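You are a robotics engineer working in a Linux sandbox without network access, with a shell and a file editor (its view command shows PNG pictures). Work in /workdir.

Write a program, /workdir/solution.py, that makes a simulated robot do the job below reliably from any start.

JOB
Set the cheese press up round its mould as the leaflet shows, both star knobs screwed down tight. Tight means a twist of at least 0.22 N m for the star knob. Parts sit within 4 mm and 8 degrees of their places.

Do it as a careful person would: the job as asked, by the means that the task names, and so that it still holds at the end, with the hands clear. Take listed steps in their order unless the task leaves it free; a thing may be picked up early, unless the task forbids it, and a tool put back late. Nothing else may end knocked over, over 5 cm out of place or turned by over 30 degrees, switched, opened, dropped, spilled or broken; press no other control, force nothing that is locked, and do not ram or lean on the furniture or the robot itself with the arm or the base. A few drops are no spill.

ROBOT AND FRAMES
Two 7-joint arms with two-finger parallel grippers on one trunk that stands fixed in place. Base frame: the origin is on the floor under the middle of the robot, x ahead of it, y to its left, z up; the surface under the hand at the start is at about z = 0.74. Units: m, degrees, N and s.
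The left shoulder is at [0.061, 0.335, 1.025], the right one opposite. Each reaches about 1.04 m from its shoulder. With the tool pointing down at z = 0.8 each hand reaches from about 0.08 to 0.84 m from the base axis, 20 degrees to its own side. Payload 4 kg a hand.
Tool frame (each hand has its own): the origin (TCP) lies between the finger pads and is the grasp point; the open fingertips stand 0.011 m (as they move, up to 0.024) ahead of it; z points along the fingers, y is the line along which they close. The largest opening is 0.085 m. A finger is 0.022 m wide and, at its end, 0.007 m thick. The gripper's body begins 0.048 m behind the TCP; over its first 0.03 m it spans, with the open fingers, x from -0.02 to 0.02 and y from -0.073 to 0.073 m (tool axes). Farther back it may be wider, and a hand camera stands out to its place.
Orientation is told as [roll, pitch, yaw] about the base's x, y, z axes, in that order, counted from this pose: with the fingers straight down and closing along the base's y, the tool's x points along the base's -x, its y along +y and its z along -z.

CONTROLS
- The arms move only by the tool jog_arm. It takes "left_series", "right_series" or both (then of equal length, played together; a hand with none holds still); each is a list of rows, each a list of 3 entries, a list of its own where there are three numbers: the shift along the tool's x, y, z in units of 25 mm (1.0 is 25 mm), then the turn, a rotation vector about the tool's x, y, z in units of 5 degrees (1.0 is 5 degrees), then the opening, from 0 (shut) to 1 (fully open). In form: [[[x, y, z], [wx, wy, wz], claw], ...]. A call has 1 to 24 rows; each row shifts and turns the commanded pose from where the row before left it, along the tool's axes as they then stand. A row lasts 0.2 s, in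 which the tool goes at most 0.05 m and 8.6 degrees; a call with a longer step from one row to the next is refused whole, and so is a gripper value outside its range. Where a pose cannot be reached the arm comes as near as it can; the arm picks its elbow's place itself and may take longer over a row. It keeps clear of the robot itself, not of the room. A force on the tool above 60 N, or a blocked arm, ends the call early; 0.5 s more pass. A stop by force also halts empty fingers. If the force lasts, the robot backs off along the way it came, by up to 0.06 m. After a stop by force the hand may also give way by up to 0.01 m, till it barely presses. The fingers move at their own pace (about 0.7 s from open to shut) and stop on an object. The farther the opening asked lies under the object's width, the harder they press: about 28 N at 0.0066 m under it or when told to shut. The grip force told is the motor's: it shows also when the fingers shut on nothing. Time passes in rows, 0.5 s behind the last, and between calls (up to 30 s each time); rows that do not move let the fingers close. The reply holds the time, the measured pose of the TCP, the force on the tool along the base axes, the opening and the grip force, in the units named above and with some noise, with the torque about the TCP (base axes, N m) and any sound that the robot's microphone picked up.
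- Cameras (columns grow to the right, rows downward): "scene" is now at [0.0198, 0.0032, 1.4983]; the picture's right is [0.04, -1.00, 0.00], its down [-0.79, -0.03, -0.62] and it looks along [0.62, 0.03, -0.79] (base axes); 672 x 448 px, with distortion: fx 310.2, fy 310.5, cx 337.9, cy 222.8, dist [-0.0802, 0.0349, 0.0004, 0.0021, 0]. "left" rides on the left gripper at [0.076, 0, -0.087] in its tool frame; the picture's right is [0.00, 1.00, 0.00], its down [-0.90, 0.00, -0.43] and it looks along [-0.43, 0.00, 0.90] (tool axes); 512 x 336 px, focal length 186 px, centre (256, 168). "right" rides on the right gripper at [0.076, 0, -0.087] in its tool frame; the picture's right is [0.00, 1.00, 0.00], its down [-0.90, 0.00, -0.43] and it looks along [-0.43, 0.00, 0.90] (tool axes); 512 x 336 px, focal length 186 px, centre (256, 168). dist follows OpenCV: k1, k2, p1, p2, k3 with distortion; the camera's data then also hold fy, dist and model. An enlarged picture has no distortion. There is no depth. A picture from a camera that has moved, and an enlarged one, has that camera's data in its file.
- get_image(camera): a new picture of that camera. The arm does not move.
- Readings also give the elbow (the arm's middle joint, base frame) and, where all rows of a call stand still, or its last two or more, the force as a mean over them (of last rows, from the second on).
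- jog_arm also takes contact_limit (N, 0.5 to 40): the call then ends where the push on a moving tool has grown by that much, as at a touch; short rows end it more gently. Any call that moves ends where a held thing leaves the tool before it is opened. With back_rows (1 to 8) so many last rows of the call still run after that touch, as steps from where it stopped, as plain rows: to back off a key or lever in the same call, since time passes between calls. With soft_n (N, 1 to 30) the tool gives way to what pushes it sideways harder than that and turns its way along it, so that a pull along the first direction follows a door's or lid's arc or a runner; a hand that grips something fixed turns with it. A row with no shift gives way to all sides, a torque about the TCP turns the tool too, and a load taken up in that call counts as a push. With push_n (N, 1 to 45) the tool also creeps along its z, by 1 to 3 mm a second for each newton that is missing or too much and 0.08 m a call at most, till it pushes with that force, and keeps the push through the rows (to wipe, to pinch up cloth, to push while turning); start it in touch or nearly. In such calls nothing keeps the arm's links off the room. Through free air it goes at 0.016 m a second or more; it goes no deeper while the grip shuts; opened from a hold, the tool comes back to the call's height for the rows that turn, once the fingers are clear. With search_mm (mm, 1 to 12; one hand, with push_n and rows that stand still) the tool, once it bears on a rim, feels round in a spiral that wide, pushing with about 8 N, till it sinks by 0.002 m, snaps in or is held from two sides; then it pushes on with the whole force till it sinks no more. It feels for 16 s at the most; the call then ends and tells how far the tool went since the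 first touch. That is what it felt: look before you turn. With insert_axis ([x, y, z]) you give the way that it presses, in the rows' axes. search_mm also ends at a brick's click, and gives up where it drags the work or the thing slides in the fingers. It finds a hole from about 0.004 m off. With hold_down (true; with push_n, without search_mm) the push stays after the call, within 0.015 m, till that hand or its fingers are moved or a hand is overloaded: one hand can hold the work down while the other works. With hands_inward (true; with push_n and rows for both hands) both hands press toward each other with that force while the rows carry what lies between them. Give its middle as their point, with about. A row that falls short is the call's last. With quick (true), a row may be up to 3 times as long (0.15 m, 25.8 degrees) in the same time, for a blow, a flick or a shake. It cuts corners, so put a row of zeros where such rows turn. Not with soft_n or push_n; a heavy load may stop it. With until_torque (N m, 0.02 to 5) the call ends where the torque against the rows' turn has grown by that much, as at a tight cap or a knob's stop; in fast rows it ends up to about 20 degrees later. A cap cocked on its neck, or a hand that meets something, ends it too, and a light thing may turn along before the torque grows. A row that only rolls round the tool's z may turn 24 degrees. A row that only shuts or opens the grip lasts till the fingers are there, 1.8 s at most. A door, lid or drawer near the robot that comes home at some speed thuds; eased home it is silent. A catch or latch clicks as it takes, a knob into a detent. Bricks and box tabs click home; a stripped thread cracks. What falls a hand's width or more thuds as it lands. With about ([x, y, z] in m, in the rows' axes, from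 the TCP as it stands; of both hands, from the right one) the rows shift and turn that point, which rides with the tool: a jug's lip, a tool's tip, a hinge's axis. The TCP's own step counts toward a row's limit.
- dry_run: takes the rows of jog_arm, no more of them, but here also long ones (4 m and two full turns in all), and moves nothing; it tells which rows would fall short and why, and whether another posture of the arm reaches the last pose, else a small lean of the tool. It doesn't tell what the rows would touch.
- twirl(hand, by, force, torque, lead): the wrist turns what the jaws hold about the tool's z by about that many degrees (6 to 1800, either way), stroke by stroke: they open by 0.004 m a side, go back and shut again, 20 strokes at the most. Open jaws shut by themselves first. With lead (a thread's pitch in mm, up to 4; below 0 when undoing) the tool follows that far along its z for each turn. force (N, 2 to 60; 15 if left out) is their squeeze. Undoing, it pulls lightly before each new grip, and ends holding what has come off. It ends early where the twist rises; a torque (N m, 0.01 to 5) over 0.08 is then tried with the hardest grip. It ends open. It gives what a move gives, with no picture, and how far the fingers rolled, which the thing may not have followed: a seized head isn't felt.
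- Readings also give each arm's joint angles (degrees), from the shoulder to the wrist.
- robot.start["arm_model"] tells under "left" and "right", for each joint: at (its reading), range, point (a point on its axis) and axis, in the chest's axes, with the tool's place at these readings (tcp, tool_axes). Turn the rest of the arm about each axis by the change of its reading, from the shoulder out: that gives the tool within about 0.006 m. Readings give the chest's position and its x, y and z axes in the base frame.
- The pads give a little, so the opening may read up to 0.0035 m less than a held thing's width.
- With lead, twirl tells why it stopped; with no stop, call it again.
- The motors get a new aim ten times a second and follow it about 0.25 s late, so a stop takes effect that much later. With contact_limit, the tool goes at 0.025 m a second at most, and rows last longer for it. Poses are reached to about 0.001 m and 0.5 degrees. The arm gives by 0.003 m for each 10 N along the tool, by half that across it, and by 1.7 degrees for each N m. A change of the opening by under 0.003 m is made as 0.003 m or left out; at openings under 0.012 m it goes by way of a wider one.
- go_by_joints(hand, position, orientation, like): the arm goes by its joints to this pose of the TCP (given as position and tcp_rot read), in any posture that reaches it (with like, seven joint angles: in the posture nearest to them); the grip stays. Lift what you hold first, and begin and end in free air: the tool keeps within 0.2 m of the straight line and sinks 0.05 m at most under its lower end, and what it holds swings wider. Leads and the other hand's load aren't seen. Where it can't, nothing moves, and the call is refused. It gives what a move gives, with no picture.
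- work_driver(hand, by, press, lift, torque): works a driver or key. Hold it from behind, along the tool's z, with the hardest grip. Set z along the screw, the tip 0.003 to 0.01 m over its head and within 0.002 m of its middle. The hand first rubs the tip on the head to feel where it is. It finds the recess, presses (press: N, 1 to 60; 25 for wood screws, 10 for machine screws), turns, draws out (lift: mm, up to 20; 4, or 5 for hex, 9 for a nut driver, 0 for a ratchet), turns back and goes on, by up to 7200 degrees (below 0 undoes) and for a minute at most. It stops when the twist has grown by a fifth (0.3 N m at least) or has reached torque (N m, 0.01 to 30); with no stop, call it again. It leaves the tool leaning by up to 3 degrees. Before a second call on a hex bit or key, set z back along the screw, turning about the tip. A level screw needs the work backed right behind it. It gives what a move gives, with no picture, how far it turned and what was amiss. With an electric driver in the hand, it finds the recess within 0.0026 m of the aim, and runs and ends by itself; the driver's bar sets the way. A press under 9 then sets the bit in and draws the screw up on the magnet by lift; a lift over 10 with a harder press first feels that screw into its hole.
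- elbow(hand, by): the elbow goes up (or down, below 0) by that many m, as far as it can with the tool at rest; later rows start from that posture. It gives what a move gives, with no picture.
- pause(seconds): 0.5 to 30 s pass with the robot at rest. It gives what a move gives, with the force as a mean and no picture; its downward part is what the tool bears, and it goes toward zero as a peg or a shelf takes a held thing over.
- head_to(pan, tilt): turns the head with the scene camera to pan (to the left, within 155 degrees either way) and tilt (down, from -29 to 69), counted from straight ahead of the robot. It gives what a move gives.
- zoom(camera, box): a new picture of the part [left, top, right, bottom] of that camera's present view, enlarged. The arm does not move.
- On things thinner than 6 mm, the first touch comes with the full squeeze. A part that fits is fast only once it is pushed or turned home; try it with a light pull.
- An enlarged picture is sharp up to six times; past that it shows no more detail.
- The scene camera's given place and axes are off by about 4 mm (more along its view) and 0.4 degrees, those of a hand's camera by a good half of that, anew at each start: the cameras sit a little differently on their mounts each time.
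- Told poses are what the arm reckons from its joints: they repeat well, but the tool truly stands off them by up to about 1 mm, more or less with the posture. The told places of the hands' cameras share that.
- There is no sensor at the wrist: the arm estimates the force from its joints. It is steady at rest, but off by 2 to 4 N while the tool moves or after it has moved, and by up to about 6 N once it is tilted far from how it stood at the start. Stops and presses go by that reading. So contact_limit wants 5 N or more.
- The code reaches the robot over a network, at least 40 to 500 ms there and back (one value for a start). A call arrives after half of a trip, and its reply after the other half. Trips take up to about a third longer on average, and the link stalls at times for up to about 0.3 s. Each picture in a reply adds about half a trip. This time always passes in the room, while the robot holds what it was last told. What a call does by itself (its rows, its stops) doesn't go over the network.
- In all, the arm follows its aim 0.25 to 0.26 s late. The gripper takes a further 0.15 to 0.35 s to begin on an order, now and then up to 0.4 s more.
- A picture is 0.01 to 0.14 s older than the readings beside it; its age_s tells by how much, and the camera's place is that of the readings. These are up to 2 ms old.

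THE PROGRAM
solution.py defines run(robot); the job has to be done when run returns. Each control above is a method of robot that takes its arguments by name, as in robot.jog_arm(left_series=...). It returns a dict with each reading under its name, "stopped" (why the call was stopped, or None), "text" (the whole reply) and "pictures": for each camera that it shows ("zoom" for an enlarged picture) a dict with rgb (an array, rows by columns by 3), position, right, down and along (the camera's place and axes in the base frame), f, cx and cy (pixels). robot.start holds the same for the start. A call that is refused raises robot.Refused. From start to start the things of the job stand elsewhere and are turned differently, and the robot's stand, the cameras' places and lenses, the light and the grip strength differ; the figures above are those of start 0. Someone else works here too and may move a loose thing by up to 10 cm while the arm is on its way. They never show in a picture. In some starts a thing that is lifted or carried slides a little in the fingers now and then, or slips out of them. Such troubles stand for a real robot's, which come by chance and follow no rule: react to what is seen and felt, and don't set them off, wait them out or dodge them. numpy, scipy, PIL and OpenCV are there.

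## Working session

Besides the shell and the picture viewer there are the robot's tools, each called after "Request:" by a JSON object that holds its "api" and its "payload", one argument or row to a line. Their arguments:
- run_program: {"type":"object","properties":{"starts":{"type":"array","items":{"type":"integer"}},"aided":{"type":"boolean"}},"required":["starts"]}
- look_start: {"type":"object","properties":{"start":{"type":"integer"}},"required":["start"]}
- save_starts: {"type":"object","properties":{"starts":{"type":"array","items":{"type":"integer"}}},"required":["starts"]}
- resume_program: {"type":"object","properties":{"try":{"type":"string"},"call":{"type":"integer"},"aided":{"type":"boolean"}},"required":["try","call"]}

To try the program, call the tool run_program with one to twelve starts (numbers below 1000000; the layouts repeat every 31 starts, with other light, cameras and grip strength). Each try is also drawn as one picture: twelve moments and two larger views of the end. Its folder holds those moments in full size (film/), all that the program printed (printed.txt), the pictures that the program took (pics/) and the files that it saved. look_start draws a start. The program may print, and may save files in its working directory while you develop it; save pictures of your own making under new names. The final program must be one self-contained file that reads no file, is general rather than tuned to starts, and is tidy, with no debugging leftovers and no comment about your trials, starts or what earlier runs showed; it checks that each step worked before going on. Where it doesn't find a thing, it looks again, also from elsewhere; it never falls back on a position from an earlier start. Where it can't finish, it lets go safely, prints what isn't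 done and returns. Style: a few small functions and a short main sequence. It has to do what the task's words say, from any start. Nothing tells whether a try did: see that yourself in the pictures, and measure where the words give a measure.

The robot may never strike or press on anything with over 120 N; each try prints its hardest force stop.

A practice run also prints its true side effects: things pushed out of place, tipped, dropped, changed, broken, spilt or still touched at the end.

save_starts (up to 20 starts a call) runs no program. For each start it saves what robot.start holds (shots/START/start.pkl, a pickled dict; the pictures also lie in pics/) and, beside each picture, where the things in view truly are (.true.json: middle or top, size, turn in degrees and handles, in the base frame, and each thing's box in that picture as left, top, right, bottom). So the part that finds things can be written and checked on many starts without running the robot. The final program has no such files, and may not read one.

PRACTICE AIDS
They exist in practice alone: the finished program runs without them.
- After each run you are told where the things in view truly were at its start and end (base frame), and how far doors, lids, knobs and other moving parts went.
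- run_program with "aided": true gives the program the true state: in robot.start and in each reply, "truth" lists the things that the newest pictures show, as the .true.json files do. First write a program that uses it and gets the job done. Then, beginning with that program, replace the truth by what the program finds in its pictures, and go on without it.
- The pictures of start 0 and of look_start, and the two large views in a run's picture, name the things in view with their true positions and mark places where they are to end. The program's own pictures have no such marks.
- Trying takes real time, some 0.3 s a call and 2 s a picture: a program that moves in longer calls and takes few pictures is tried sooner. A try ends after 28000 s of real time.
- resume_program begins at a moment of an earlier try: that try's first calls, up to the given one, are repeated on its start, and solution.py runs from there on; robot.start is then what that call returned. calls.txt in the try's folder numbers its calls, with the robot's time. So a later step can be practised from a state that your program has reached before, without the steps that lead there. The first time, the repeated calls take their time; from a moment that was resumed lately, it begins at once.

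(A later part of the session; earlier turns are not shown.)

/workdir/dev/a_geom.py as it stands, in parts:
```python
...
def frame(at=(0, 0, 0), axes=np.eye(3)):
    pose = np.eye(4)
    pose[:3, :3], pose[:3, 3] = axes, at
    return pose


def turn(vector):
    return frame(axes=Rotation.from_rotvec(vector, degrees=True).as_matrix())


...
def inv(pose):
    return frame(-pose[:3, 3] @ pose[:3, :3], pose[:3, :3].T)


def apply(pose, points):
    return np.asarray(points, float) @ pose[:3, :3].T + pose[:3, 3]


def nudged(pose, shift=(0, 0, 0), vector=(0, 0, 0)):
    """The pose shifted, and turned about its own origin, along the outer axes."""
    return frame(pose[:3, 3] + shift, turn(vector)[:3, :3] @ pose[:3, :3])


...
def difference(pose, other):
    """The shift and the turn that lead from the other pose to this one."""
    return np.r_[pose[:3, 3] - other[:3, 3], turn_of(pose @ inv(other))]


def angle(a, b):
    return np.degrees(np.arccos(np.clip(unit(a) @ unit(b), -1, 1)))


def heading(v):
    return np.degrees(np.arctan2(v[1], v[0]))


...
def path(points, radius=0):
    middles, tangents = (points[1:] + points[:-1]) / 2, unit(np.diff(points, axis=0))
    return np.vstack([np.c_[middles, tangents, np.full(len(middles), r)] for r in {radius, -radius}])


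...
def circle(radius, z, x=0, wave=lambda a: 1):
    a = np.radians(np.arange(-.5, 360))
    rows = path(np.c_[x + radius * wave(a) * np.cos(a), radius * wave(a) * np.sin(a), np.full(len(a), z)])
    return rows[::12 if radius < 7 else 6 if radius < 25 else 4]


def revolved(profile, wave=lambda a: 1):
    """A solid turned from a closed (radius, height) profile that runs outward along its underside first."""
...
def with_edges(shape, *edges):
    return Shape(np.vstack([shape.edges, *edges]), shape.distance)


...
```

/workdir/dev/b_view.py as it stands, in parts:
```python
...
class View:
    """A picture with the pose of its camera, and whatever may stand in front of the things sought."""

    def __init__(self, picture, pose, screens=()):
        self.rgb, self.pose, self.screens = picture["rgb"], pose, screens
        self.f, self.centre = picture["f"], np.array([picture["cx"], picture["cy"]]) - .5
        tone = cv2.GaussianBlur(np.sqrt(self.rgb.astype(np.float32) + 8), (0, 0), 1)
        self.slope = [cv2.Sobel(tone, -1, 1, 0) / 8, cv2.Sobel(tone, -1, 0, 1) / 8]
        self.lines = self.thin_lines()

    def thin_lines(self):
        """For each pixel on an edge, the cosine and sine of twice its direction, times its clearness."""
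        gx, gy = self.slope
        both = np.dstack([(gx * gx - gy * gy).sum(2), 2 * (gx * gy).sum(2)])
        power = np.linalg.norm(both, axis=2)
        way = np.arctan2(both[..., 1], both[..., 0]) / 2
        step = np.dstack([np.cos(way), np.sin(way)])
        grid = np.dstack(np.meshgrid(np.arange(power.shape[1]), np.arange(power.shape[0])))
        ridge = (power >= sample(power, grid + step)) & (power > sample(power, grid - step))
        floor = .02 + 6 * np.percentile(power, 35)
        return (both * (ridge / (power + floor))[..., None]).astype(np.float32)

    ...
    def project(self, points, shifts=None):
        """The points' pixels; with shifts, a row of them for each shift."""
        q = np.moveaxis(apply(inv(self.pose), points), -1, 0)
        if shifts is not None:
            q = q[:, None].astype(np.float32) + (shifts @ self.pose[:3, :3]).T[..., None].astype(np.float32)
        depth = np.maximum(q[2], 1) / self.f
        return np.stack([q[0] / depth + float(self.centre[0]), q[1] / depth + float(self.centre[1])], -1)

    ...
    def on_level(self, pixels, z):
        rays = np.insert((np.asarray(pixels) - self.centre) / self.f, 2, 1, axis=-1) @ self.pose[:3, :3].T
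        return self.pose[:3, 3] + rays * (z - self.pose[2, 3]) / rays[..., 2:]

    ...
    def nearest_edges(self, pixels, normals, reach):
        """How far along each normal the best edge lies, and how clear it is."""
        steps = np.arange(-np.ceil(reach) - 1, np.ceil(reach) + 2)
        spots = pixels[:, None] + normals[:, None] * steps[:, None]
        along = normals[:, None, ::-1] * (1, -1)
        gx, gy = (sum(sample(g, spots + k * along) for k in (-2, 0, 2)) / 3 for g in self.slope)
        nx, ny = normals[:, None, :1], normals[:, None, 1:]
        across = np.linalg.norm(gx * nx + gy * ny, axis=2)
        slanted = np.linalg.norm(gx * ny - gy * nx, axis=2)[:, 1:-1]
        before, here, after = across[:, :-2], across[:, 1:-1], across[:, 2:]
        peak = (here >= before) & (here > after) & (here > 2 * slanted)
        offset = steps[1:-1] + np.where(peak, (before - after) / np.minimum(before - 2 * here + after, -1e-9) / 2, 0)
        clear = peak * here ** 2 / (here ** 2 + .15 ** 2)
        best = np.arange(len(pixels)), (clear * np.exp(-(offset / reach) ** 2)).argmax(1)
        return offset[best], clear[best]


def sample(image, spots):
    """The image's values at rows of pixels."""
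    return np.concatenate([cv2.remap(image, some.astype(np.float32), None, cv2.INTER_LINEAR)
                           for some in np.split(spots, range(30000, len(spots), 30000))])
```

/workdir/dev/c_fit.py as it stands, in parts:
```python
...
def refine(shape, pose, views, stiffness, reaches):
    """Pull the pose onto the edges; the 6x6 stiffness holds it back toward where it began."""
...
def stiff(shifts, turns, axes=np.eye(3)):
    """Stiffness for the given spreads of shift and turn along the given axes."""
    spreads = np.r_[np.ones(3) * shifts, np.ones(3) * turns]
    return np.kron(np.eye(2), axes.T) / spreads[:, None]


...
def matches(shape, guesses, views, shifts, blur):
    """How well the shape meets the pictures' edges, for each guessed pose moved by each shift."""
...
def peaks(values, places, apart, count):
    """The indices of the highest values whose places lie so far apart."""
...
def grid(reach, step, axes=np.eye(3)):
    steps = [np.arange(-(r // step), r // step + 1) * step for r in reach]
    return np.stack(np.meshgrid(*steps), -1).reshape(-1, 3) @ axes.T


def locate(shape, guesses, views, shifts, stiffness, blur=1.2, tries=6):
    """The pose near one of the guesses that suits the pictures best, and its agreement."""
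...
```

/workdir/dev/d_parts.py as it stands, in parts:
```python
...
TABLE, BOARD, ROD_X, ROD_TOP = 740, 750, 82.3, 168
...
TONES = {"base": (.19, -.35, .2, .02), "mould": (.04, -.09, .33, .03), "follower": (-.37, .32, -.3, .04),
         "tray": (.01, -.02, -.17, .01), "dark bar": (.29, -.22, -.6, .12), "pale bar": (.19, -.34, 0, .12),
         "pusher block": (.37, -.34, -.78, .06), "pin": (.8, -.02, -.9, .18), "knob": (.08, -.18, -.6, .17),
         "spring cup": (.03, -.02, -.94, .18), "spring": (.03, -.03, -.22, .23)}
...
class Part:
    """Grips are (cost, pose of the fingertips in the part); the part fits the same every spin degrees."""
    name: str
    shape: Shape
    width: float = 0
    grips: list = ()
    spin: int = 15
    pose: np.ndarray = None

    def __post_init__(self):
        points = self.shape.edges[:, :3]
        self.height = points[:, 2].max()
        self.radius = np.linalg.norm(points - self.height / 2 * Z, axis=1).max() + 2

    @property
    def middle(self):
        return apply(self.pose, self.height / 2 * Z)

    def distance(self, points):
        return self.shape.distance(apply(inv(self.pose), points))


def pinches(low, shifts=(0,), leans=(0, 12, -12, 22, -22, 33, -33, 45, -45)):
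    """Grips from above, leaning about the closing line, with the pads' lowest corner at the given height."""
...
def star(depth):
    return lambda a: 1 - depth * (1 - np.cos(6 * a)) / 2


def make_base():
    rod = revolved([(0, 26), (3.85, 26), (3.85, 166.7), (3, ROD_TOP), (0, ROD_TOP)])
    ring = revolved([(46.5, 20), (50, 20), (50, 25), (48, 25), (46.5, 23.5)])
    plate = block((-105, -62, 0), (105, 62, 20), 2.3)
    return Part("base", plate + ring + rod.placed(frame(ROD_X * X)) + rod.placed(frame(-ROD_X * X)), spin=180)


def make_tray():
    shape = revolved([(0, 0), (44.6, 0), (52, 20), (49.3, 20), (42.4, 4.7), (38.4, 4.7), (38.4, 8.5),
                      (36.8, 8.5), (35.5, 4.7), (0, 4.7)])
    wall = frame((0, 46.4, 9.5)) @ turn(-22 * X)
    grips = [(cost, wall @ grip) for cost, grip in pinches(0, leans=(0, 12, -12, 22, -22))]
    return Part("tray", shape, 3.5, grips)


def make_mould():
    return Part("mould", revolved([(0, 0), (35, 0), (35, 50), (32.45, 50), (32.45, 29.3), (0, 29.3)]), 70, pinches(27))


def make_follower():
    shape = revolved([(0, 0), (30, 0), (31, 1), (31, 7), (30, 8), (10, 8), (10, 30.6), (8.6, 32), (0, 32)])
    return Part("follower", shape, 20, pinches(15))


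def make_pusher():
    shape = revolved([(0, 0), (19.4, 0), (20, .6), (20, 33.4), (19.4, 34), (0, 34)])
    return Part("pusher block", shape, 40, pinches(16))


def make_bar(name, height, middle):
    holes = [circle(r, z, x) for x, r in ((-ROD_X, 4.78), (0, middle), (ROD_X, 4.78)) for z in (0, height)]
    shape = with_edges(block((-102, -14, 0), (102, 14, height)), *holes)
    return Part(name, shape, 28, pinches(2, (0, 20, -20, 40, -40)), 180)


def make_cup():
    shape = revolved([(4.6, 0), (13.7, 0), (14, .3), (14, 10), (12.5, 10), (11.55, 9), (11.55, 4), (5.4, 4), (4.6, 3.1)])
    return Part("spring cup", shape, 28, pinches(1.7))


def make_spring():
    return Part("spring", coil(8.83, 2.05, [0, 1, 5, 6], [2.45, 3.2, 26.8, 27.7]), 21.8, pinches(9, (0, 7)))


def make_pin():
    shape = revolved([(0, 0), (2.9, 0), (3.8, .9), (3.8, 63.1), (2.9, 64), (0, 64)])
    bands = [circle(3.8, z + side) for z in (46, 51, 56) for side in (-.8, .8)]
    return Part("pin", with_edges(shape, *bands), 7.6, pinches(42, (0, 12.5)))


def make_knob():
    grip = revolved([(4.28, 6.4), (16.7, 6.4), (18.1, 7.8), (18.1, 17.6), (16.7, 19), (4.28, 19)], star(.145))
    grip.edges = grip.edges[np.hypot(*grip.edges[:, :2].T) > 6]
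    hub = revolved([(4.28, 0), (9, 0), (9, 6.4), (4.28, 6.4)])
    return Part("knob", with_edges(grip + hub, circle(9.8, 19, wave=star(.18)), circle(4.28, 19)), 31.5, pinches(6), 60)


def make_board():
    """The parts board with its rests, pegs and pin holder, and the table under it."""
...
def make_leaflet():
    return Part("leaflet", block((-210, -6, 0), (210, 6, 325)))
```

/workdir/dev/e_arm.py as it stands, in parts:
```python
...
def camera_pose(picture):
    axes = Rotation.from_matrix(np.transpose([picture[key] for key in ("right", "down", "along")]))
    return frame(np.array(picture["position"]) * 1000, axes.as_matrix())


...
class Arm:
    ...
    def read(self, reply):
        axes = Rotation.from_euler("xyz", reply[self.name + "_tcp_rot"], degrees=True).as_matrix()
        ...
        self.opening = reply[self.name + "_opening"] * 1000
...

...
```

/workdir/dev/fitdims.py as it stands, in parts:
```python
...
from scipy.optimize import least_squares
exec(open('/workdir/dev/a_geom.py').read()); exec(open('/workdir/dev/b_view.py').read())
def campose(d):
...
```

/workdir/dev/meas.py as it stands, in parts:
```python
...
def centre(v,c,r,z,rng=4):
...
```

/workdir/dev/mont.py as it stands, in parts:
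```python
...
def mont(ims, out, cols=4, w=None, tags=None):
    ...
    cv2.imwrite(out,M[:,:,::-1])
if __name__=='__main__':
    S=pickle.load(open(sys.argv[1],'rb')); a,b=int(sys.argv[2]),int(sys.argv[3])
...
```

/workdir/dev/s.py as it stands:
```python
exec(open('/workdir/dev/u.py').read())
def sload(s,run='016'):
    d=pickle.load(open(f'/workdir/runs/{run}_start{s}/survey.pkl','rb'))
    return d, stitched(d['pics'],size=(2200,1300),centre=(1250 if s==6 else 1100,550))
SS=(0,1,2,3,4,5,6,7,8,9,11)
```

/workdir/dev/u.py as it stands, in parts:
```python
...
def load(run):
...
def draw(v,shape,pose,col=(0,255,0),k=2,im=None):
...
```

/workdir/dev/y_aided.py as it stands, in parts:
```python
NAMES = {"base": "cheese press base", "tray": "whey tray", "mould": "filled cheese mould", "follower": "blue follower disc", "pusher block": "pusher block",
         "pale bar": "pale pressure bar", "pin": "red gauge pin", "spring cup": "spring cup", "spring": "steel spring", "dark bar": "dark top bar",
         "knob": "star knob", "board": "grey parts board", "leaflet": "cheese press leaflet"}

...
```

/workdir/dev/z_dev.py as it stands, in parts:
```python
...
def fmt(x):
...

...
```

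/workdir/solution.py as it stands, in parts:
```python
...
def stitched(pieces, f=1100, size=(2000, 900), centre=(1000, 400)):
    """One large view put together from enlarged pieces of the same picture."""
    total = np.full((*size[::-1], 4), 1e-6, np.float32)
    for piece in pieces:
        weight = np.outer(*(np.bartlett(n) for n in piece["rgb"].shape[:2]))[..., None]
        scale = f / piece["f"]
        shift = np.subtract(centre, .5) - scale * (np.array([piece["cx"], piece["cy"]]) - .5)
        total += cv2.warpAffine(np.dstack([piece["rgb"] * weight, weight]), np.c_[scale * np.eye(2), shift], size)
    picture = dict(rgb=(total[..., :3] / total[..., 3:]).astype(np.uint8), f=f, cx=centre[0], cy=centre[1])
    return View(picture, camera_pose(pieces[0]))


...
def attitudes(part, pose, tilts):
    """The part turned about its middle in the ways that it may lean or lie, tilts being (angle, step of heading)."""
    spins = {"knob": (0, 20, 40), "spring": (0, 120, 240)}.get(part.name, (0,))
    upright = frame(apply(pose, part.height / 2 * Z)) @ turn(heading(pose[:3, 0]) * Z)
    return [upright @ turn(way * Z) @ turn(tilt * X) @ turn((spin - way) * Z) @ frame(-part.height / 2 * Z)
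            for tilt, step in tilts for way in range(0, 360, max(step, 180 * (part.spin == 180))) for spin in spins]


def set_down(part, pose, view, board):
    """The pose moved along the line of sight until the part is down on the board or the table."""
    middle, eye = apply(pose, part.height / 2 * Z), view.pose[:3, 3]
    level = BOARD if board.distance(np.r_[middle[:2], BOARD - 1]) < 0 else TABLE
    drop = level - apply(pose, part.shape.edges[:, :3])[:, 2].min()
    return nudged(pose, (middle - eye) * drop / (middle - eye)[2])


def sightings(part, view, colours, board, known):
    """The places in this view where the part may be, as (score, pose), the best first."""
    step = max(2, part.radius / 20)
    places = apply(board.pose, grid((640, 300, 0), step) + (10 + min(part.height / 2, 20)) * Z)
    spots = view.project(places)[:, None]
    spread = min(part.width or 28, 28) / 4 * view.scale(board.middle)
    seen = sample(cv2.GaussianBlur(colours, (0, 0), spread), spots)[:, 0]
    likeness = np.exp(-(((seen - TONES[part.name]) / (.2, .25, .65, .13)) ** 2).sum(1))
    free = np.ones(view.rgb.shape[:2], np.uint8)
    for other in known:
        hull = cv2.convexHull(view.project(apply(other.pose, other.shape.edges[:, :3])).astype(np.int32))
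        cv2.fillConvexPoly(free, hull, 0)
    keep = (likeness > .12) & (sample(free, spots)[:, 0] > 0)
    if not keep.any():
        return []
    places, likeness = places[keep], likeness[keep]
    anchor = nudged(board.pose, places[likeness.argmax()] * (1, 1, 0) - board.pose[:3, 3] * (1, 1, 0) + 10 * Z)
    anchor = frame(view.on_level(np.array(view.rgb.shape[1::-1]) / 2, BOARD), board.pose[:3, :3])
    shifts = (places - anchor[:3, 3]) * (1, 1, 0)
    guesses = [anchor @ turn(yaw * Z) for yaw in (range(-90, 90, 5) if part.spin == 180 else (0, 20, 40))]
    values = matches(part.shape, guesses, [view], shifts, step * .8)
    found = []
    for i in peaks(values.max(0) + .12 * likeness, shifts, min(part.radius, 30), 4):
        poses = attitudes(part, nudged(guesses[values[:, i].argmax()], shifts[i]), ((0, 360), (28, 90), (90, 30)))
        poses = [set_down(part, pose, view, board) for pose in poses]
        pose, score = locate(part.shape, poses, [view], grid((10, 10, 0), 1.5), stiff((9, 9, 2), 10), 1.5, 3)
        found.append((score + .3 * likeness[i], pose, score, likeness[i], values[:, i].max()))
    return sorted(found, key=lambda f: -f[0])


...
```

```bash
cd /workdir; cat > dev/g_find.py <<'E'


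# ---------------------------------------------------------------- finding things

def stitched(pieces, f=1100, size=(2000, 900), centre=(1000, 400)):
    """One large view put together from enlarged pieces of the same picture."""
    total = np.full((*size[::-1], 4), 1e-6, np.float32)
    for piece in pieces:
        weight = np.outer(*(np.bartlett(n) for n in piece["rgb"].shape[:2]))[..., None]
        scale = f / piece["f"]
        shift = np.subtract(centre, .5) - scale * (np.array([piece["cx"], piece["cy"]]) - .5)
        total += cv2.warpAffine(np.dstack([piece["rgb"] * weight, weight]), np.c_[scale * np.eye(2), shift], size)
    picture = dict(rgb=(total[..., :3] / total[..., 3:]).astype(np.uint8), f=f, cx=centre[0], cy=centre[1])
    return View(picture, camera_pose(pieces[0]))


def grey_on_wood(view, guesses, shifts, rim):
    """The shifted guess whose rim, a function of a margin, best parts grey inside from wood outside."""
    red, _, blue = np.moveaxis(np.log(view.rgb.astype(np.float32) + 8), 2, 0)
    warmth = cv2.GaussianBlur(red - blue, (0, 0), 4)
    values = np.array([[sample(warmth, view.project(apply(pose, rim(margin)), shifts)).mean(1) for pose in guesses]
                       for margin in (7, -7)])
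    i, j = np.unravel_index((values[0] - values[1]).argmax(), values.shape[1:])
    return nudged(guesses[i], shifts[j]), values[0, i, j] - values[1, i, j]


def polyline(*corners):
    return np.vstack([np.linspace(a, b, 16) for a, b in zip(corners, corners[1:])])


def find_board(view):
    def rim(margin):
        return polyline(*(((390 + margin) * x, (150 + margin) * y, 10) for x, y in ((1, 1), (1, -1), (-1, -1), (-1, 1), (1, 1))))

    guesses = [frame((610, 0, TABLE)) @ turn(yaw * Z) for yaw in range(82, 99)]
    return grey_on_wood(view, guesses, grid((180, 240, 0), 4), rim)


def find_leaflet(view, board):
    def rim(margin):
        return polyline(*(((210 + margin) * x, 0, z) for x, z in ((1, 90), (1, -margin), (-1, -margin), (-1, 90))))

    guesses = [board.pose @ frame((0, -190, 0)) @ turn(yaw * Z) @ turn(20 * X) for yaw in range(-10, 11, 2)]
    return grey_on_wood(view, guesses, grid((60, 180, 0), 4), rim)


def tones(view, board):
    """Each pixel's redness, blueness, brightness and busyness against the board's grey."""
    logs = np.log(view.rgb.astype(np.float32) + 8)
    greys = sample(logs, view.project(apply(board.pose, grid((370, 130, 0), 10) + 10 * Z))[:, None])[:, 0]
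    r, g, b = np.moveaxis(logs - np.median(greys[greys.min(1) > 2.5], axis=0), 2, 0)
    return np.dstack([r - g, b - g, g, np.abs(g - cv2.GaussianBlur(g, (0, 0), 2))])


def attitudes(part, pose, tilts):
    """The part turned about its middle in the ways that it may lean or lie, tilts being (angle, step of heading)."""
    spins = {"knob": (0, 20, 40), "spring": (0, 120, 240)}.get(part.name, (-2, 0, 2) if part.spin == 180 else (0,))
    upright = frame(apply(pose, part.height / 2 * Z)) @ turn(heading(pose[:3, 0]) * Z)
    return [upright @ turn((way + spin * (part.spin == 180)) * Z) @ turn(tilt * X) @ turn((spin * (part.spin != 180) - way) * Z) @ frame(-part.height / 2 * Z)
            for tilt, step in tilts for way in range(0, 360, max(step, 180 * (part.spin == 180))) for spin in spins]


def set_down(part, pose, view, board):
    """The pose moved along the line of sight until the part is down on the board or the table."""
    points = apply(pose, part.shape.edges[:, :3])
    under = np.where(board.distance(points * (1, 1, 0) + (BOARD - 1) * Z) < 0, BOARD, TABLE)
    sight = apply(pose, part.height / 2 * Z) - view.pose[:3, 3]
    return nudged(pose, sight * (under - points[:, 2]).max() / sight[2])


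def sightings(part, view, colours, board, known):
    """The places in this view where the part may be, as (score, pose), the best first."""
    step = max(2, part.radius / 20)
    places = apply(board.pose, grid((640, 300, 0), step) + (10 + min(part.height / 2, 20)) * Z)
    spots = view.project(places)[:, None]
    spread = min(part.width or 28, 28) / 4 * view.scale(board.middle)
    seen = sample(cv2.GaussianBlur(colours, (0, 0), spread), spots)[:, 0]
    likeness = np.exp(-(((seen - TONES[part.name]) / (.2, .25, .65, .13)) ** 2).sum(1))
    free = np.ones(view.rgb.shape[:2], np.uint8)
    for other in known:
        points = other.shape.edges[:, :3]
        points = points[points[:, 2] < (26 if other.name == "base" else 999)]
        cv2.fillConvexPoly(free, cv2.convexHull(view.project(apply(other.pose, points)).astype(np.int32)), 0)
    keep = (likeness > .12) & (sample(free, spots)[:, 0] > 0)
    if not keep.any():
        return []
    places, likeness = places[keep], likeness[keep]
    anchor = frame(view.on_level(view.centre, BOARD), board.pose[:3, :3])
    shifts = (places - anchor[:3, 3]) * (1, 1, 0)
    guesses = [anchor @ turn(yaw * Z) for yaw in (range(-90, 90, 5) if part.spin == 180 else (0, 20, 40))]
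    values = matches(part.shape, guesses, [view], shifts, step * .8)
    found = []
    for i in peaks(values.max(0) + .12 * likeness, shifts, min(part.radius, 30), 4):
        guess = nudged(guesses[values[:, i].argmax()], shifts[i])
        near = grid((75 if part.spin == 180 else 10, 12, 0), 1.5, guess[:3, :3])
        for doubt, tilts in ((0, [(0, 360)]), (.04, [(14, 90), (30, 60)]), (.15, [(90, 30)]))[:1 if part.name == "base" else 3]:
            poses = [set_down(part, pose, view, board) for pose in attitudes(part, guess, tilts)]
            pose, score = locate(part.shape, poses, [view], near, stiff((9, 9, 2), 6), 1.5, 2)
            found.append((score - doubt + .3 * likeness[i] + values[:, i].max(), pose, score, likeness[i], values[:, i].max()))
    return sorted(found, key=lambda f: -f[0])
E
cat > /tmp/t3.py <<'E'
exec(open('/workdir/dev/s.py').read())
from multiprocessing import Pool
cv2.setNumThreads(1)
LEVEL=int(os.environ.get('LEVEL',1))
def one(s):
    out=[]; P=lambda *a: out.append(' '.join(fmt(x) for x in a))
    d,v=sload(s); t0=time.process_time()
    board,leaf=make_board(),make_leaflet()
    board.pose,sc=find_board(v)
    if LEVEL:
        seen=refine(board.shape,board.pose,[v],stiff(3,.3),(5,4,3,2,2,1.5))
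        board.pose=frame((*seen[:2,3],TABLE))@turn(heading(seen[:3,0])*Z)
        v.pose=board.pose@inv(seen)@v.pose
        P('level',difference(seen,board.pose))
    leaf.pose,s2=find_leaflet(v,board)
    tb=[t for t in d['truth'] if t['name']=='grey parts board'][0]
    off=board.pose[:2,3]-np.array(tb['centre'][:2])*1000
    P('==',s,sc,s2,off,heading(board.pose[:3,0]),tb['yaw'],'leaf',apply(inv(board.pose),leaf.pose[:3,3]),heading(leaf.pose[:3,0]),time.process_time()-t0)
    col=tones(v,board); known=[leaf]
    parts=[make_base(),make_tray(),make_mould(),make_follower(),make_pusher(),make_bar('pale bar',14,4.37),make_bar('dark bar',12,5),make_pin()]+[m() for m in (make_cup,make_spring,make_knob) for _ in range(2)]
    parts.sort(key=lambda p:list(TONES).index(p.name))
    im=draw(v,board.shape,board.pose,k=1); draw(v,leaf.shape,leaf.pose,k=1,im=im)
    E=[]
    for p in parts:
        t0=time.process_time()
        F=sightings(p,v,col,board,known)
        if not F: P('  NONE',p.name); continue
        p.pose=F[0][1]
        known.append(p)
        draw(v,p.shape,p.pose,k=1,im=im)
        C=np.array([t['centre'] for t in d['truth'] if t['name']==NAMES[p.name]])*1000
        def err(pose):
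            e=apply(pose,p.height/2*Z)-C-np.r_[off,0]; return e[np.linalg.norm(e,axis=1).argmin()]
        e=err(p.pose); wrong=[f for f in F[1:] if np.linalg.norm(err(f[1]))>25]; E.append(e)
        margin=F[0][0]-wrong[0][0] if wrong else 9.
        if np.linalg.norm(e)>8 or margin<.15 or angle(p.pose[:3,2],Z)>45 or os.environ.get('ALL'):
            P('  BAD' if np.linalg.norm(e)>20 else '     ',f'{p.name:12s}',e,'tilt',angle(p.pose[:3,2],Z),F[0][2:],'| false',wrong[0][2:] if wrong else '','margin',margin,'t',time.process_time()-t0)
    P('   median abs err',np.median(np.abs(E),0),'cpu',time.process_time())
    cv2.imwrite(f'/tmp/sv{s}.png',im[:,:,::-1])
    return '\n'.join(out)
if __name__=='__main__':
    with Pool(2,maxtasksperchild=1) as pool:
        for o in pool.map(one,[int(a) for a in sys.argv[1:]] or SS,1): print(o)
E
OMP_NUM_THREADS=1 python3 /tmp/t3.py | cut -c1-170
```

```text
level [ 0.    0.   -0.88  0.16  0.22  0.  ]
== 0 0.44 0.39 [-0.16  5.65] 90.17 -90.00 leaf [  -7.99 -185.98    0.  ] 92.17 0.69
      pale bar     [ 0.62 -0.38 -1.71] tilt 32.05 (0.41 0.97 0.18) | false (0.26 0.90 0.19) margin 0.12 t 3.18
      knob         [-4.53  4.46  8.48] tilt 11.80 (0.55 0.80 0.16) | false (0.17 0.96 0.06) margin 0.40 t 2.34
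   median abs err [0.57 0.61 1.35] cpu 27.62
level [ 0.    0.    1.81 -0.03  0.18 -0.  ]
== 1 0.44 0.39 [-5.19  1.05] 89.84 -90.00 leaf [ -20.   -190.06    0.  ] 91.84 0.74
      pin          [ 8.69 -5.03 -0.73] tilt 16.69 (0.66 0.54 0.13) | false (0.41 0.54 0.13) margin 0.35 t 0.48
   median abs err [2.06 0.84 1.38] cpu 26.11
level [0.00000000e+00 0.00000000e+00 3.87001310e+00 3.70550585e-02
 7.08791721e-02 2.18016604e-05]
== 2 0.45 0.38 [ 3.75640644 -0.87005131] 88.08 -92.00 leaf [ -23.98652549 -190.8041112     0.        ] 90.08 0.80
  BAD dark bar     [ -2.55929162 -81.74474451  -4.50728354] tilt 3.86 (0.35 0.97 0.14) | false (0.27 0.97 0.14) margin 0.12 t 2.02
      pale bar     [ 2.79130872 -0.87243667 -7.53813394] tilt 2.69 (0.34 0.96 0.18) | false (0.31 0.88 0.17) margin 0.07 t 3.06
   median abs err [2.14855306 0.86670805 1.70544862] cpu 27.24
level [ 0.00000000e+00  0.00000000e+00 -2.71319387e+00  3.57777339e-01
  6.65173356e-02  1.88608127e-04]
== 3 0.36 0.39 [-3.44501335 -6.51986128] 91.01 -89.00 leaf [  11.71703945 -206.20836162    0.        ] 91.01 0.80
      base         [ 7.11366568  0.44503688 -5.48799555] tilt 1.15 (0.53 0.99 0.25) | false (0.23 0.99 0.13) margin 0.42 t 2.92
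      mould        [-4.88572592  0.60374716  8.44906578] tilt 2.65 (0.62 0.99 0.25) | false (0.40 0.65 0.20) margin 0.37 t 2.08
      pale bar     [ 6.13010901  1.14326011 -6.57855878] tilt 0.50 (0.76 0.99 0.17) | false (0.35 0.96 0.19) margin 0.43 t 3.01
      pin          [ 9.164469   -0.91875995 -0.28991225] tilt 1.94 (0.44 0.63 0.11) | false (0.34 0.63 0.11) margin 0.25 t 0.46
   median abs err [3.50584945 1.18948546 1.83082577] cpu 25.56
level [ 0.00000000e+00  0.00000000e+00 -3.55200915e-01  1.29341157e-01
 -1.35878317e-01 -1.53504192e-04]
== 4 0.48 0.36 [ 2.91880638 -2.54048778] 89.32 -90.00 leaf [ -56.0908858  -182.66429758    0.        ] 89.32 0.79
      pale bar     [ 6.65704376  0.70198422 -8.32716744] tilt 3.06 (0.30 0.99 0.18) | false (0.42 0.59 0.20) margin 0.02 t 3.40
   median abs err [1.8271931  0.70775475 1.91022727] cpu 29.16
level [ 0.00000000e+00  0.00000000e+00  1.27316208e+00  4.04826304e-03
 -1.52416504e-01 -4.72599670e-06]
== 5 0.42 0.37 [2.01248474 3.14273018] 90.19 -90.00 leaf [   4.0129795  -186.01302176    0.        ] 90.19 0.75
      dark bar     [10.15334415 -0.72773349 -7.45139547] tilt 0.92 (0.35 0.99 0.18) | false (0.20 0.97 0.14) margin 0.23 t 2.21
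  BAD pale bar     [ 372.04562296 -383.4050409   -12.25926002] tilt 33.12 (0.44 0.85 0.19) | false (0.41 0.66 0.19) margin 0.09 t 3.17
      knob         [-4.50178451  1.52116419  7.00571068] tilt 12.99 (0.58 0.80 0.15) | false (0.23 0.86 0.09) margin 0.35 t 2.73
      spring       [ 7.49182893 -2.73161495 -3.33764144] tilt 1.52 (0.51 0.91 0.20) | false  margin 9.00 t 1.77
   median abs err [2.17176069 0.67354828 1.87372046] cpu 28.81
level [ 0.00000000e+00  0.00000000e+00  4.77328039e+00 -1.43932301e-01
  1.82967779e-02 -2.27417049e-05]
== 6 0.42 0.41 [2.20360062 2.71573148] 89.92 -90.00 leaf [  -7.98920591 -198.01077955    0.        ] 89.92 0.84
      pale bar     [ 1.5131463   0.38574233 -7.68989948] tilt 1.88 (0.37 0.99 0.16) | false (0.28 0.94 0.18) margin 0.09 t 3.41
      pin          [13.18353401 -5.46859584 -1.39328668] tilt 19.96 (0.62 0.69 0.13) | false (0.23 0.65 0.04) margin 0.45 t 0.50
      spring cup   [ 0.76141882  0.30039663 -2.18220536] tilt 29.20 (0.41 0.60 0.19) | false (0.38 0.31 0.16) margin 0.15 t 1.61
   median abs err [1.85495577 0.32571317 1.64554969] cpu 28.45
level [ 0.          0.         -0.0876075   0.18268367 -0.1209837  -0.0001926 ]
== 7 0.44 0.38 [-1.92799789 -0.89412711] 89.91 -90.00 leaf [ -88.00647665 -186.1451242     0.        ] 89.91 0.81
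      spring       [ 8.45227528 -1.80511403 -3.37131161] tilt 0.54 (0.54 0.94 0.19) | false  margin 9.00 t 1.79
   median abs err [3.57993039 0.87871981 1.4856756 ] cpu 27.06
level [ 0.          0.         -0.21372522  0.30261658  0.20348141  0.00052829]
== 8 0.47 0.38 [-3.4837154   3.62485708] 91.13 -88.00 leaf [ -76.06421864 -192.49692667    0.        ] 89.13 0.84
      spring       [ 9.98512656 -0.27002778 -2.37417043] tilt 33.82 (0.54 0.72 0.23) | false (0.30 0.47 0.13) margin 0.38 t 1.72
   median abs err [2.94652351 1.28687328 0.79778266] cpu 27.63
level [ 0.00000000e+00  0.00000000e+00  7.06673015e-01 -2.40040929e-02
  2.87336395e-01 -3.64798745e-05]
== 9 0.43 0.41 [7.33008862 6.14086252] 91.89 -89.00 leaf [  -7.59995611 -177.74273003    0.        ] 91.89 0.84
      mould        [-4.19042567  3.58079194  6.01506663] tilt 0.27 (0.53 0.99 0.26) | false (0.34 0.86 0.10) margin 0.44 t 2.52
  BAD pin          [25.11314205 -5.66650836 -4.63765967] tilt 36.72 (0.77 0.82 -0.01) | false (0.42 0.65 0.10) margin 0.41 t 0.50
      knob         [-5.4006687   5.61653966  8.30305439] tilt 12.03 (0.57 0.89 0.14) | false (0.24 0.84 0.14) margin 0.35 t 2.55
   median abs err [1.38659403 1.42656459 1.74959493] cpu 28.48
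level [0.00000000e+00 0.00000000e+00 7.02904786e+00 1.21912854e-01
 1.00064557e-01 1.06563060e-04]
== 11 0.43 0.35 [-0.82609115  0.09420006] 89.86 -90.00 leaf [-1.00776421e-02 -1.86000013e+02  0.00000000e+00] 89.86 0.82
  BAD pale bar     [356.46065    478.36205333 -12.12066162] tilt 33.01 (0.47 0.94 0.17) | false (0.43 0.79 0.19) margin 0.07 t 3.30
      pin          [14.00363283 -2.79078928 -1.34515708] tilt 19.44 (0.61 0.53 0.12) | false (0.49 0.53 0.12) margin 0.23 t 0.48
      spring cup   [-0.65993259 -0.53495014 -0.24410321] tilt 37.48 (0.41 0.65 0.19) | false (0.42 0.66 0.10) margin 0.07 t 1.47
   median abs err [1.10028944 0.57518546 0.70497412] cpu 28.74
```

```bash
cd /workdir; cat > /tmp/t4.py <<'E'
exec(open('/workdir/dev/s.py').read())
ims=[]
for s in (2,5,11):
    d,v=sload(s)
    t=[t for t in d['truth'] if t['name']=='pale pressure bar'][0]
    u=v.project(np.array([t['centre']])*1000)[0].astype(int)
    sl=np.s_[u[1]-100:u[1]+100,u[0]-200:u[0]+200]
    ims.append(cv2.resize(v.rgb[sl],None,fx=2,fy=2,interpolation=cv2.INTER_CUBIC))
    L=np.linalg.norm(v.lines[sl],axis=2)
    ims.append(cv2.resize(np.dstack([(L*255).astype(np.uint8)]*3),None,fx=2,fy=2,interpolation=cv2.INTER_NEAREST))
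    gx,gy=v.slope; both=np.dstack([(gx*gx-gy*gy).sum(2),2*(gx*gy).sum(2)]); power=np.linalg.norm(both,axis=2)
    print(s,np.percentile(power,35),np.percentile(power[v.rgb.max(2)>0],[35,50,70,90]),np.percentile(power[sl],[35,50,70,90]))
mont(ims,'/tmp/m.png',2,800,['']*6)
E
OMP_NUM_THREADS=1 python3 /tmp/t4.py
```

```text
2 0.0 [0.   0.   0.   0.08] [0.   0.02 0.07 1.06]
5 0.0 [0.  0.  0.  0.1] [0.01 0.05 0.15 2.21]
11 0.0 [0.  0.  0.  0.1] [0.   0.02 0.1  1.68]
```

View /tmp/m.png

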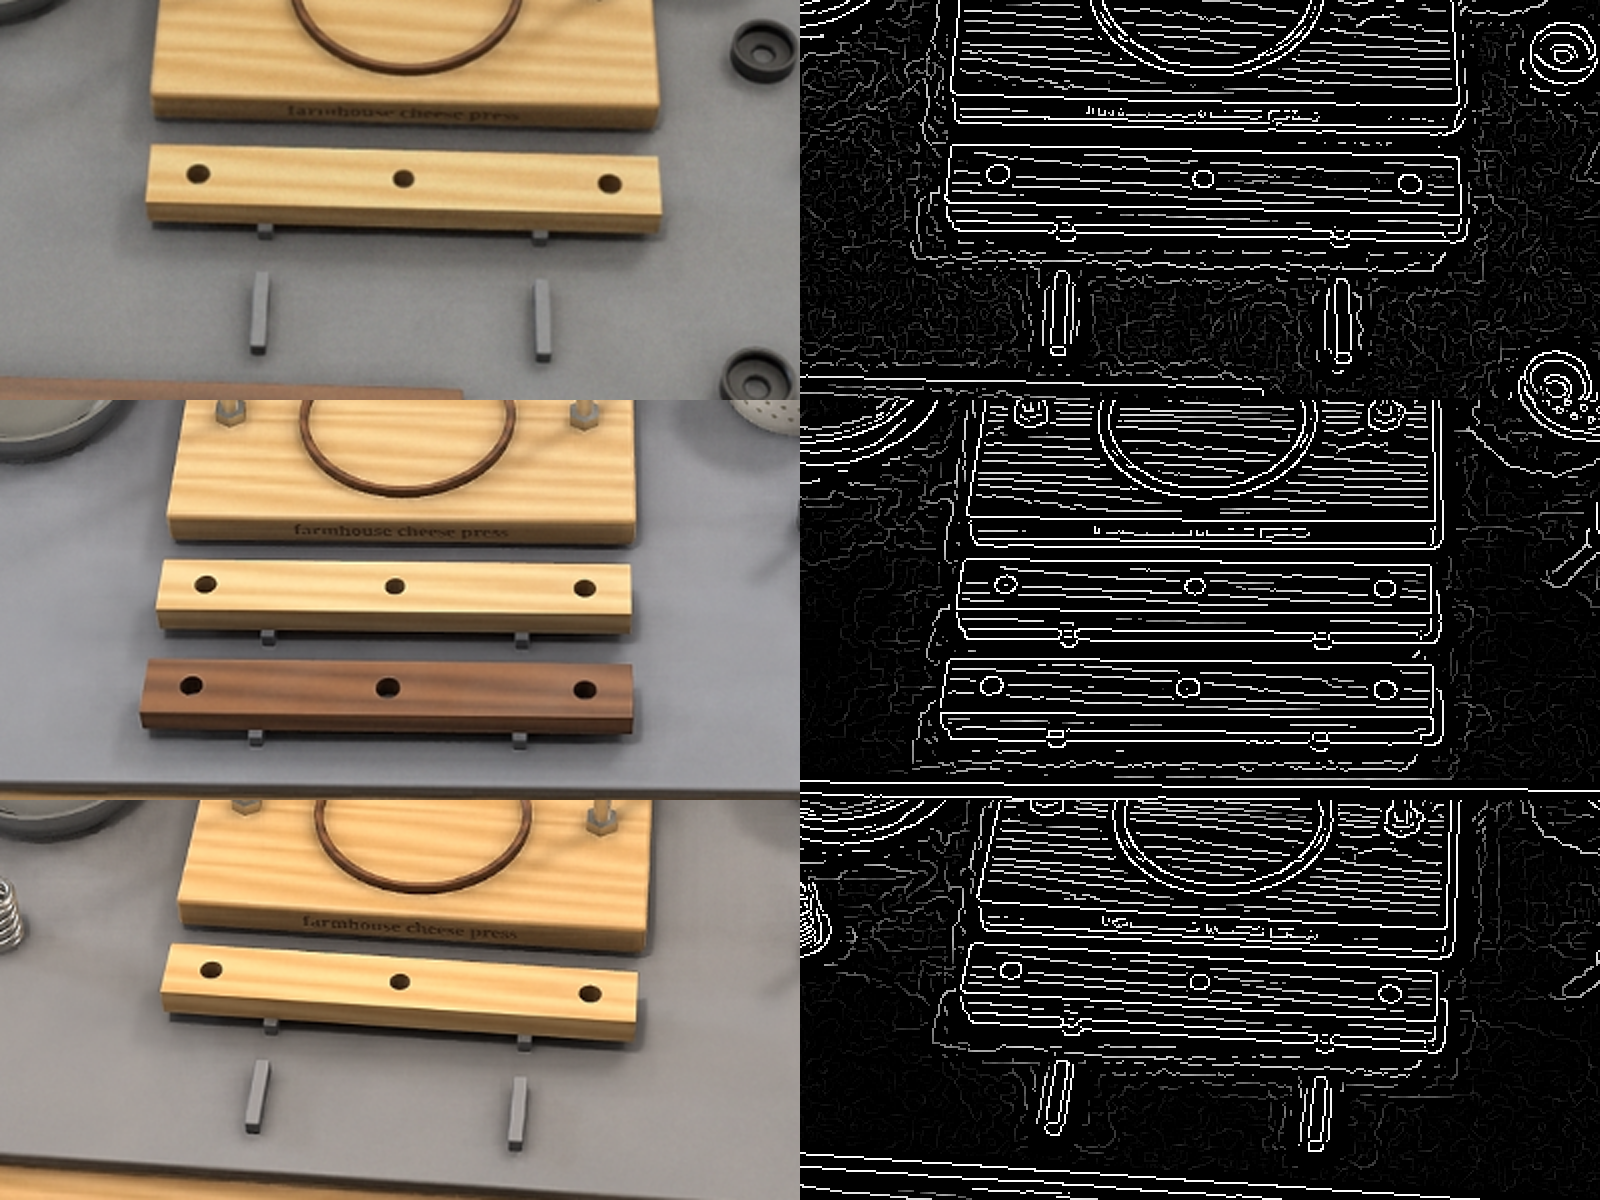

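```bash
cd /workdir; python3 - <<'E'
import re
def sub(f,a,b):
    s=open(f).read(); assert a in s,(f,a); open(f,'w').write(s.replace(a,b))
sub('dev/b_view.py','''    def __init__(self, picture, pose, screens=()):
        self.rgb, self.pose, self.screens = picture["rgb"], pose, screens''','''    def __init__(self, picture, pose, screens=(), faint=.15):
        self.rgb, self.pose, self.screens, self.faint = picture["rgb"], pose, screens, faint''')
sub('dev/b_view.py','floor = .02 + 6','floor = self.faint ** 2 + 6')
sub('dev/b_view.py','(here ** 2 + .15 ** 2)','(here ** 2 + self.faint ** 2)')
sub('dev/g_find.py','return View(picture, camera_pose(pieces[0]))','return View(picture, camera_pose(pieces[0]), faint=float(os.environ.get("FAINT", .45)))')
s=open('dev/g_find.py').read()
a=s.index('def attitudes'); b=s.index('def set_down')
s=s[:a]+'''def attitudes(part, pose, tilts):
    """The part turned about its middle by each of the tilts, toward every side that it can lean to."""
    upright, bar = frame(apply(pose, part.height / 2 * Z)) @ turn(heading(pose[:3, 0]) * Z), part.spin == 180
    spins = (-2, 0, 2) if bar else {"knob": (0, 20, 40), "spring": (0, 120, 240)}.get(part.name, (0,))
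    poses = []
    for tilt, spin in product(tilts, spins):
        for way in range(0, 360, 360 if tilt % 180 == 0 else 180 if bar else 60 if tilt < 20 else 30):
            leaning = turn(way * Z) @ turn(tilt * X) @ turn(-way * Z)
            poses.append(upright @ (turn(spin * Z) @ leaning if bar else leaning @ turn(spin * Z)) @ frame(-part.height / 2 * Z))
    return poses


'''+s[b:]
s=s.replace('''        for doubt, tilts in ((0, [(0, 360)]), (.04, [(14, 90), (30, 60)]), (.15, [(90, 30)]))[:1 if part.name == "base" else 3]:
            poses = [set_down(part, pose, view, board) for pose in attitudes(part, guess, tilts)]
            pose, score = locate(part.shape, poses, [view], near, stiff((9, 9, 2), 6), 1.5, 2)
            found.append((score - doubt + .3''','''        for tilt in part.tilts:
            poses = [set_down(part, pose, view, board) for pose in attitudes(part, guess, [tilt])]
            pose, score = locate(part.shape, poses, [view], near, stiff((9, 9, 2), 3), 1.5, 2)
            found.append((score - min(tilt, 90) / 600 + .3''')
open('dev/g_find.py','w').write(s)
f='dev/d_parts.py'
sub(f,'''    """Grips are (cost, pose of the fingertips in the part); the part fits the same every spin degrees."""''','''    """Grips are (cost, pose of the fingertips in the part), tilts the ways in which it may rest.
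    The part fits the same every spin degrees."""''')
sub(f,'''    grips: list = ()
    spin''','''    grips: list = ()
    tilts: tuple = (0,)
    spin''')
sub(f,'Part("tray", shape, 3.5, grips)','Part("tray", shape, 3.5, grips, (0, 8))')
sub(f,'''    return Part("mould", revolved([(0, 0), (35, 0), (35, 50), (32.45, 50), (32.45, 29.3), (0, 29.3)]), 70, pinches(27))''','''    shape = revolved([(0, 0), (35, 0), (35, 50), (32.45, 50), (32.45, 29.3), (0, 29.3)])
    return Part("mould", shape, 70, pinches(27), (0, 12, 90))''')
sub(f,'20, pinches(15))','20, pinches(15), (0, 14))')
sub(f,'40, pinches(16))','40, pinches(16), (0, 14, 28, 90))')
sub(f,'pinches(2, (0, 20, -20, 40, -40)), 180)','pinches(2, (0, 20, -20, 40, -40)), (0, 13, 26), 180)')
sub(f,'28, pinches(1.7))','28, pinches(1.7), (0, 18, 36))')
sub(f,'21.8, pinches(9, (0, 7)))','21.8, pinches(9, (0, 7)), (0, 25, 90))')
sub(f,'7.6, pinches(42, (0, 12.5)))','7.6, pinches(42, (0, 12.5)), (0, 90))')
sub(f,'''    return Part("knob", with_edges(grip + hub, circle(9.8, 19, wave=star(.18)), circle(4.28, 19)), 31.5, pinches(6), 60)''','''    shape = with_edges(grip + hub, circle(9.8, 19, wave=star(.18)), circle(4.28, 19))
    return Part("knob", shape, 33, pinches(6), (0, 14, 30), 60)''')
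E
sed -i 's/^LEVEL=.*/LEVEL=1/; s/^    out=\[\]; P=/    np.set_printoptions(precision=1,suppress=True); out=[]; P=/; /P(.level/d' /tmp/t3.py; OMP_NUM_THREADS=1 python3 /tmp/t3.py | cut -c1-170
```

```text
== 0 0.44 0.39 [-0.1  5.7] 90.18 -90.00 leaf [  -8. -186.    0.] 92.18 0.78
      knob         [-3.5  3.8  7.2] tilt 11.60 (0.49 0.80 0.15) | false (0.19 0.48 0.11) margin 0.42 t 2.27
   median abs err [1.4 1.2 1.4] cpu 26.46
== 1 0.44 0.39 [-5.2  1. ] 89.85 -90.00 leaf [ -20.  -190.1    0. ] 91.85 0.82
      pusher block [-4.4 -2.1  6.7] tilt 0.93 (0.62 0.95 0.21) | false (0.41 0.49 0.04) margin 0.67 t 1.18
   median abs err [1.4 0.9 0.8] cpu 25.15
== 2 0.45 0.38 [ 3.8 -0.9] 88.08 -92.00 leaf [ -24.  -190.8    0. ] 90.08 0.86
      pale bar     [ 4.8 -0.2 -6.4] tilt 1.09 (0.68 1.00 0.16) | false (0.35 0.90 0.18) margin 0.39 t 2.69
      pin          [ 8.  -4.2 -0.2] tilt 2.15 (0.44 0.58 0.11) | false (0.41 0.58 0.11) margin 0.18 t 0.33
   median abs err [1.7 0.5 0.7] cpu 25.20
== 3 0.36 0.39 [-3.4 -6.5] 91.00 -89.00 leaf [  11.7 -206.2    0. ] 91.00 0.72
      base         [ 7.1  0.4 -5.6] tilt 1.09 (0.47 0.99 0.25) | false (0.19 0.99 0.12) margin 0.41 t 2.62
      mould        [-5.2  0.6  8.6] tilt 2.66 (0.50 0.99 0.23) | false (0.50 0.83 0.10) margin 0.32 t 2.14
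      pale bar     [ 6.2  1.1 -6.7] tilt 0.57 (0.73 0.99 0.16) | false (0.35 0.96 0.14) margin 0.45 t 2.64
      pin          [ 9.1 -1.  -0.3] tilt 1.92 (0.41 0.63 0.10) | false (0.26 0.63 0.10) margin 0.29 t 0.32
      spring       [-3.   5.9  2.7] tilt 26.37 (0.27 0.82 0.07) | false (0.25 0.36 0.10) margin 0.08 t 1.63
   median abs err [3.3 1.2 2.1] cpu 23.31
== 4 0.48 0.36 [ 2.9 -2.5] 89.32 -90.00 leaf [ -56.1 -182.7    0. ] 89.32 0.74
      pale bar     [ 5.4  1.1 -6.7] tilt 2.68 (0.71 0.95 0.17) | false (0.16 0.58 0.19) margin 0.66 t 2.91
      spring cup   [ 1.5  1.9 -0.8] tilt 34.36 (0.32 0.67 0.17) | false (0.39 0.59 0.08) margin 0.04 t 1.34
   median abs err [1.6 0.7 0.8] cpu 25.51
== 5 0.42 0.37 [2.  3.1] 90.19 -90.00 leaf [   4. -186.    0.] 90.19 0.74
      knob         [-4.7  1.7  7.3] tilt 12.09 (0.51 0.72 0.15) | false (0.18 0.91 0.06) margin 0.34 t 2.18
   median abs err [2.2 0.6 0.9] cpu 25.56
== 6 0.42 0.41 [3.1 2.4] 89.84 -90.00 leaf [  -8. -194.    0.] 89.84 0.78
      pin          [ 8.2 -3.5 -0.1] tilt 2.25 (0.44 0.69 0.12) | false (0.41 0.69 0.12) margin 0.18 t 0.33
      knob         [1.1 0.7 0.5] tilt 0.57 (0.50 0.51 0.16) | false (0.50 0.81 0.08) margin 0.04 t 2.29
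      spring cup   [-1.4  1.1  1.2] tilt 35.39 (0.34 0.60 0.17) | false (0.25 0.84 0.09) margin 0.10 t 1.43
   median abs err [1.3 0.9 0.7] cpu 25.91
== 7 0.44 0.38 [-1.8 -0.8] 89.90 -90.00 leaf [ -88.  -186.2    0. ] 89.90 0.73
      pale bar     [ 5.7  0.3 -5.8] tilt 0.69 (0.71 0.99 0.16) | false (0.37 0.87 0.18) margin 0.40 t 2.89
      spring cup   [ 1.4  1.7 -2.1] tilt 1.93 (0.50 0.88 0.22) | false (0.66 0.95 0.06) margin 0.04 t 1.29
  BAD spring cup   [ 130.4 -472.3   -3.2] tilt 46.01 (0.66 0.95 0.06) | false (0.23 0.95 0.06) margin 0.40 t 1.23
      spring       [ 7.8 -1.8 -3.3] tilt 0.93 (0.45 0.94 0.18) | false (0.23 0.35 0.14) margin 0.45 t 1.83
   median abs err [3.4 1.  1.6] cpu 24.68
== 8 0.47 0.38 [-3.4  3.2] 91.19 -88.00 leaf [ -76.1 -192.4    0. ] 89.19 0.79
      spring       [ 9.5  0.3 -1.8] tilt 31.01 (0.50 0.73 0.21) | false (0.23 0.57 0.08) margin 0.39 t 1.81
   median abs err [2.  0.9 0.7] cpu 26.28
== 9 0.43 0.41 [7.  6.4] 91.68 -89.00 leaf [  -7.6 -177.8    0. ] 91.68 0.77
      mould        [-4.4  3.6  7.3] tilt 0.79 (0.44 0.99 0.23) | false (0.18 0.86 0.06) margin 0.47 t 2.35
      dark bar     [-0.2  0.5 -0.2] tilt 28.26 (0.64 0.93 0.13) | false (0.62 0.51 0.16) margin 0.12 t 1.83
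      knob         [-2.9  4.3  7.2] tilt 12.12 (0.52 0.87 0.14) | false (0.24 0.84 0.12) margin 0.32 t 2.40
   median abs err [1.6 0.9 1.1] cpu 25.33
== 11 0.43 0.35 [-0.7  0.2] 89.86 -90.00 leaf [  -0. -186.    0.] 89.86 0.69
  BAD pale bar     [371.3 537.1 -13.5] tilt 35.57 (0.61 0.97 0.16) | false (0.24 0.97 0.16) margin 0.33 t 2.96
      pin          [ 4.  -1.2 -0.6] tilt 2.83 (0.46 0.68 0.10) | false (0.46 0.68 0.10) margin 0.15 t 0.34
   median abs err [1.3 0.7 0.8] cpu 26.15
```

```bash
cd /workdir
python3 - <<'E'
import cv2,sys
sys.path.insert(0,'/workdir/dev')
from mont import mont
mont([cv2.imread(f'/tmp/sv{s}.png')[250:1100,150:2100,::-1] for s in (7,11,3)],'/tmp/m.png',1,1500,['7','11','3'])
E
```

```text
(no output)
```

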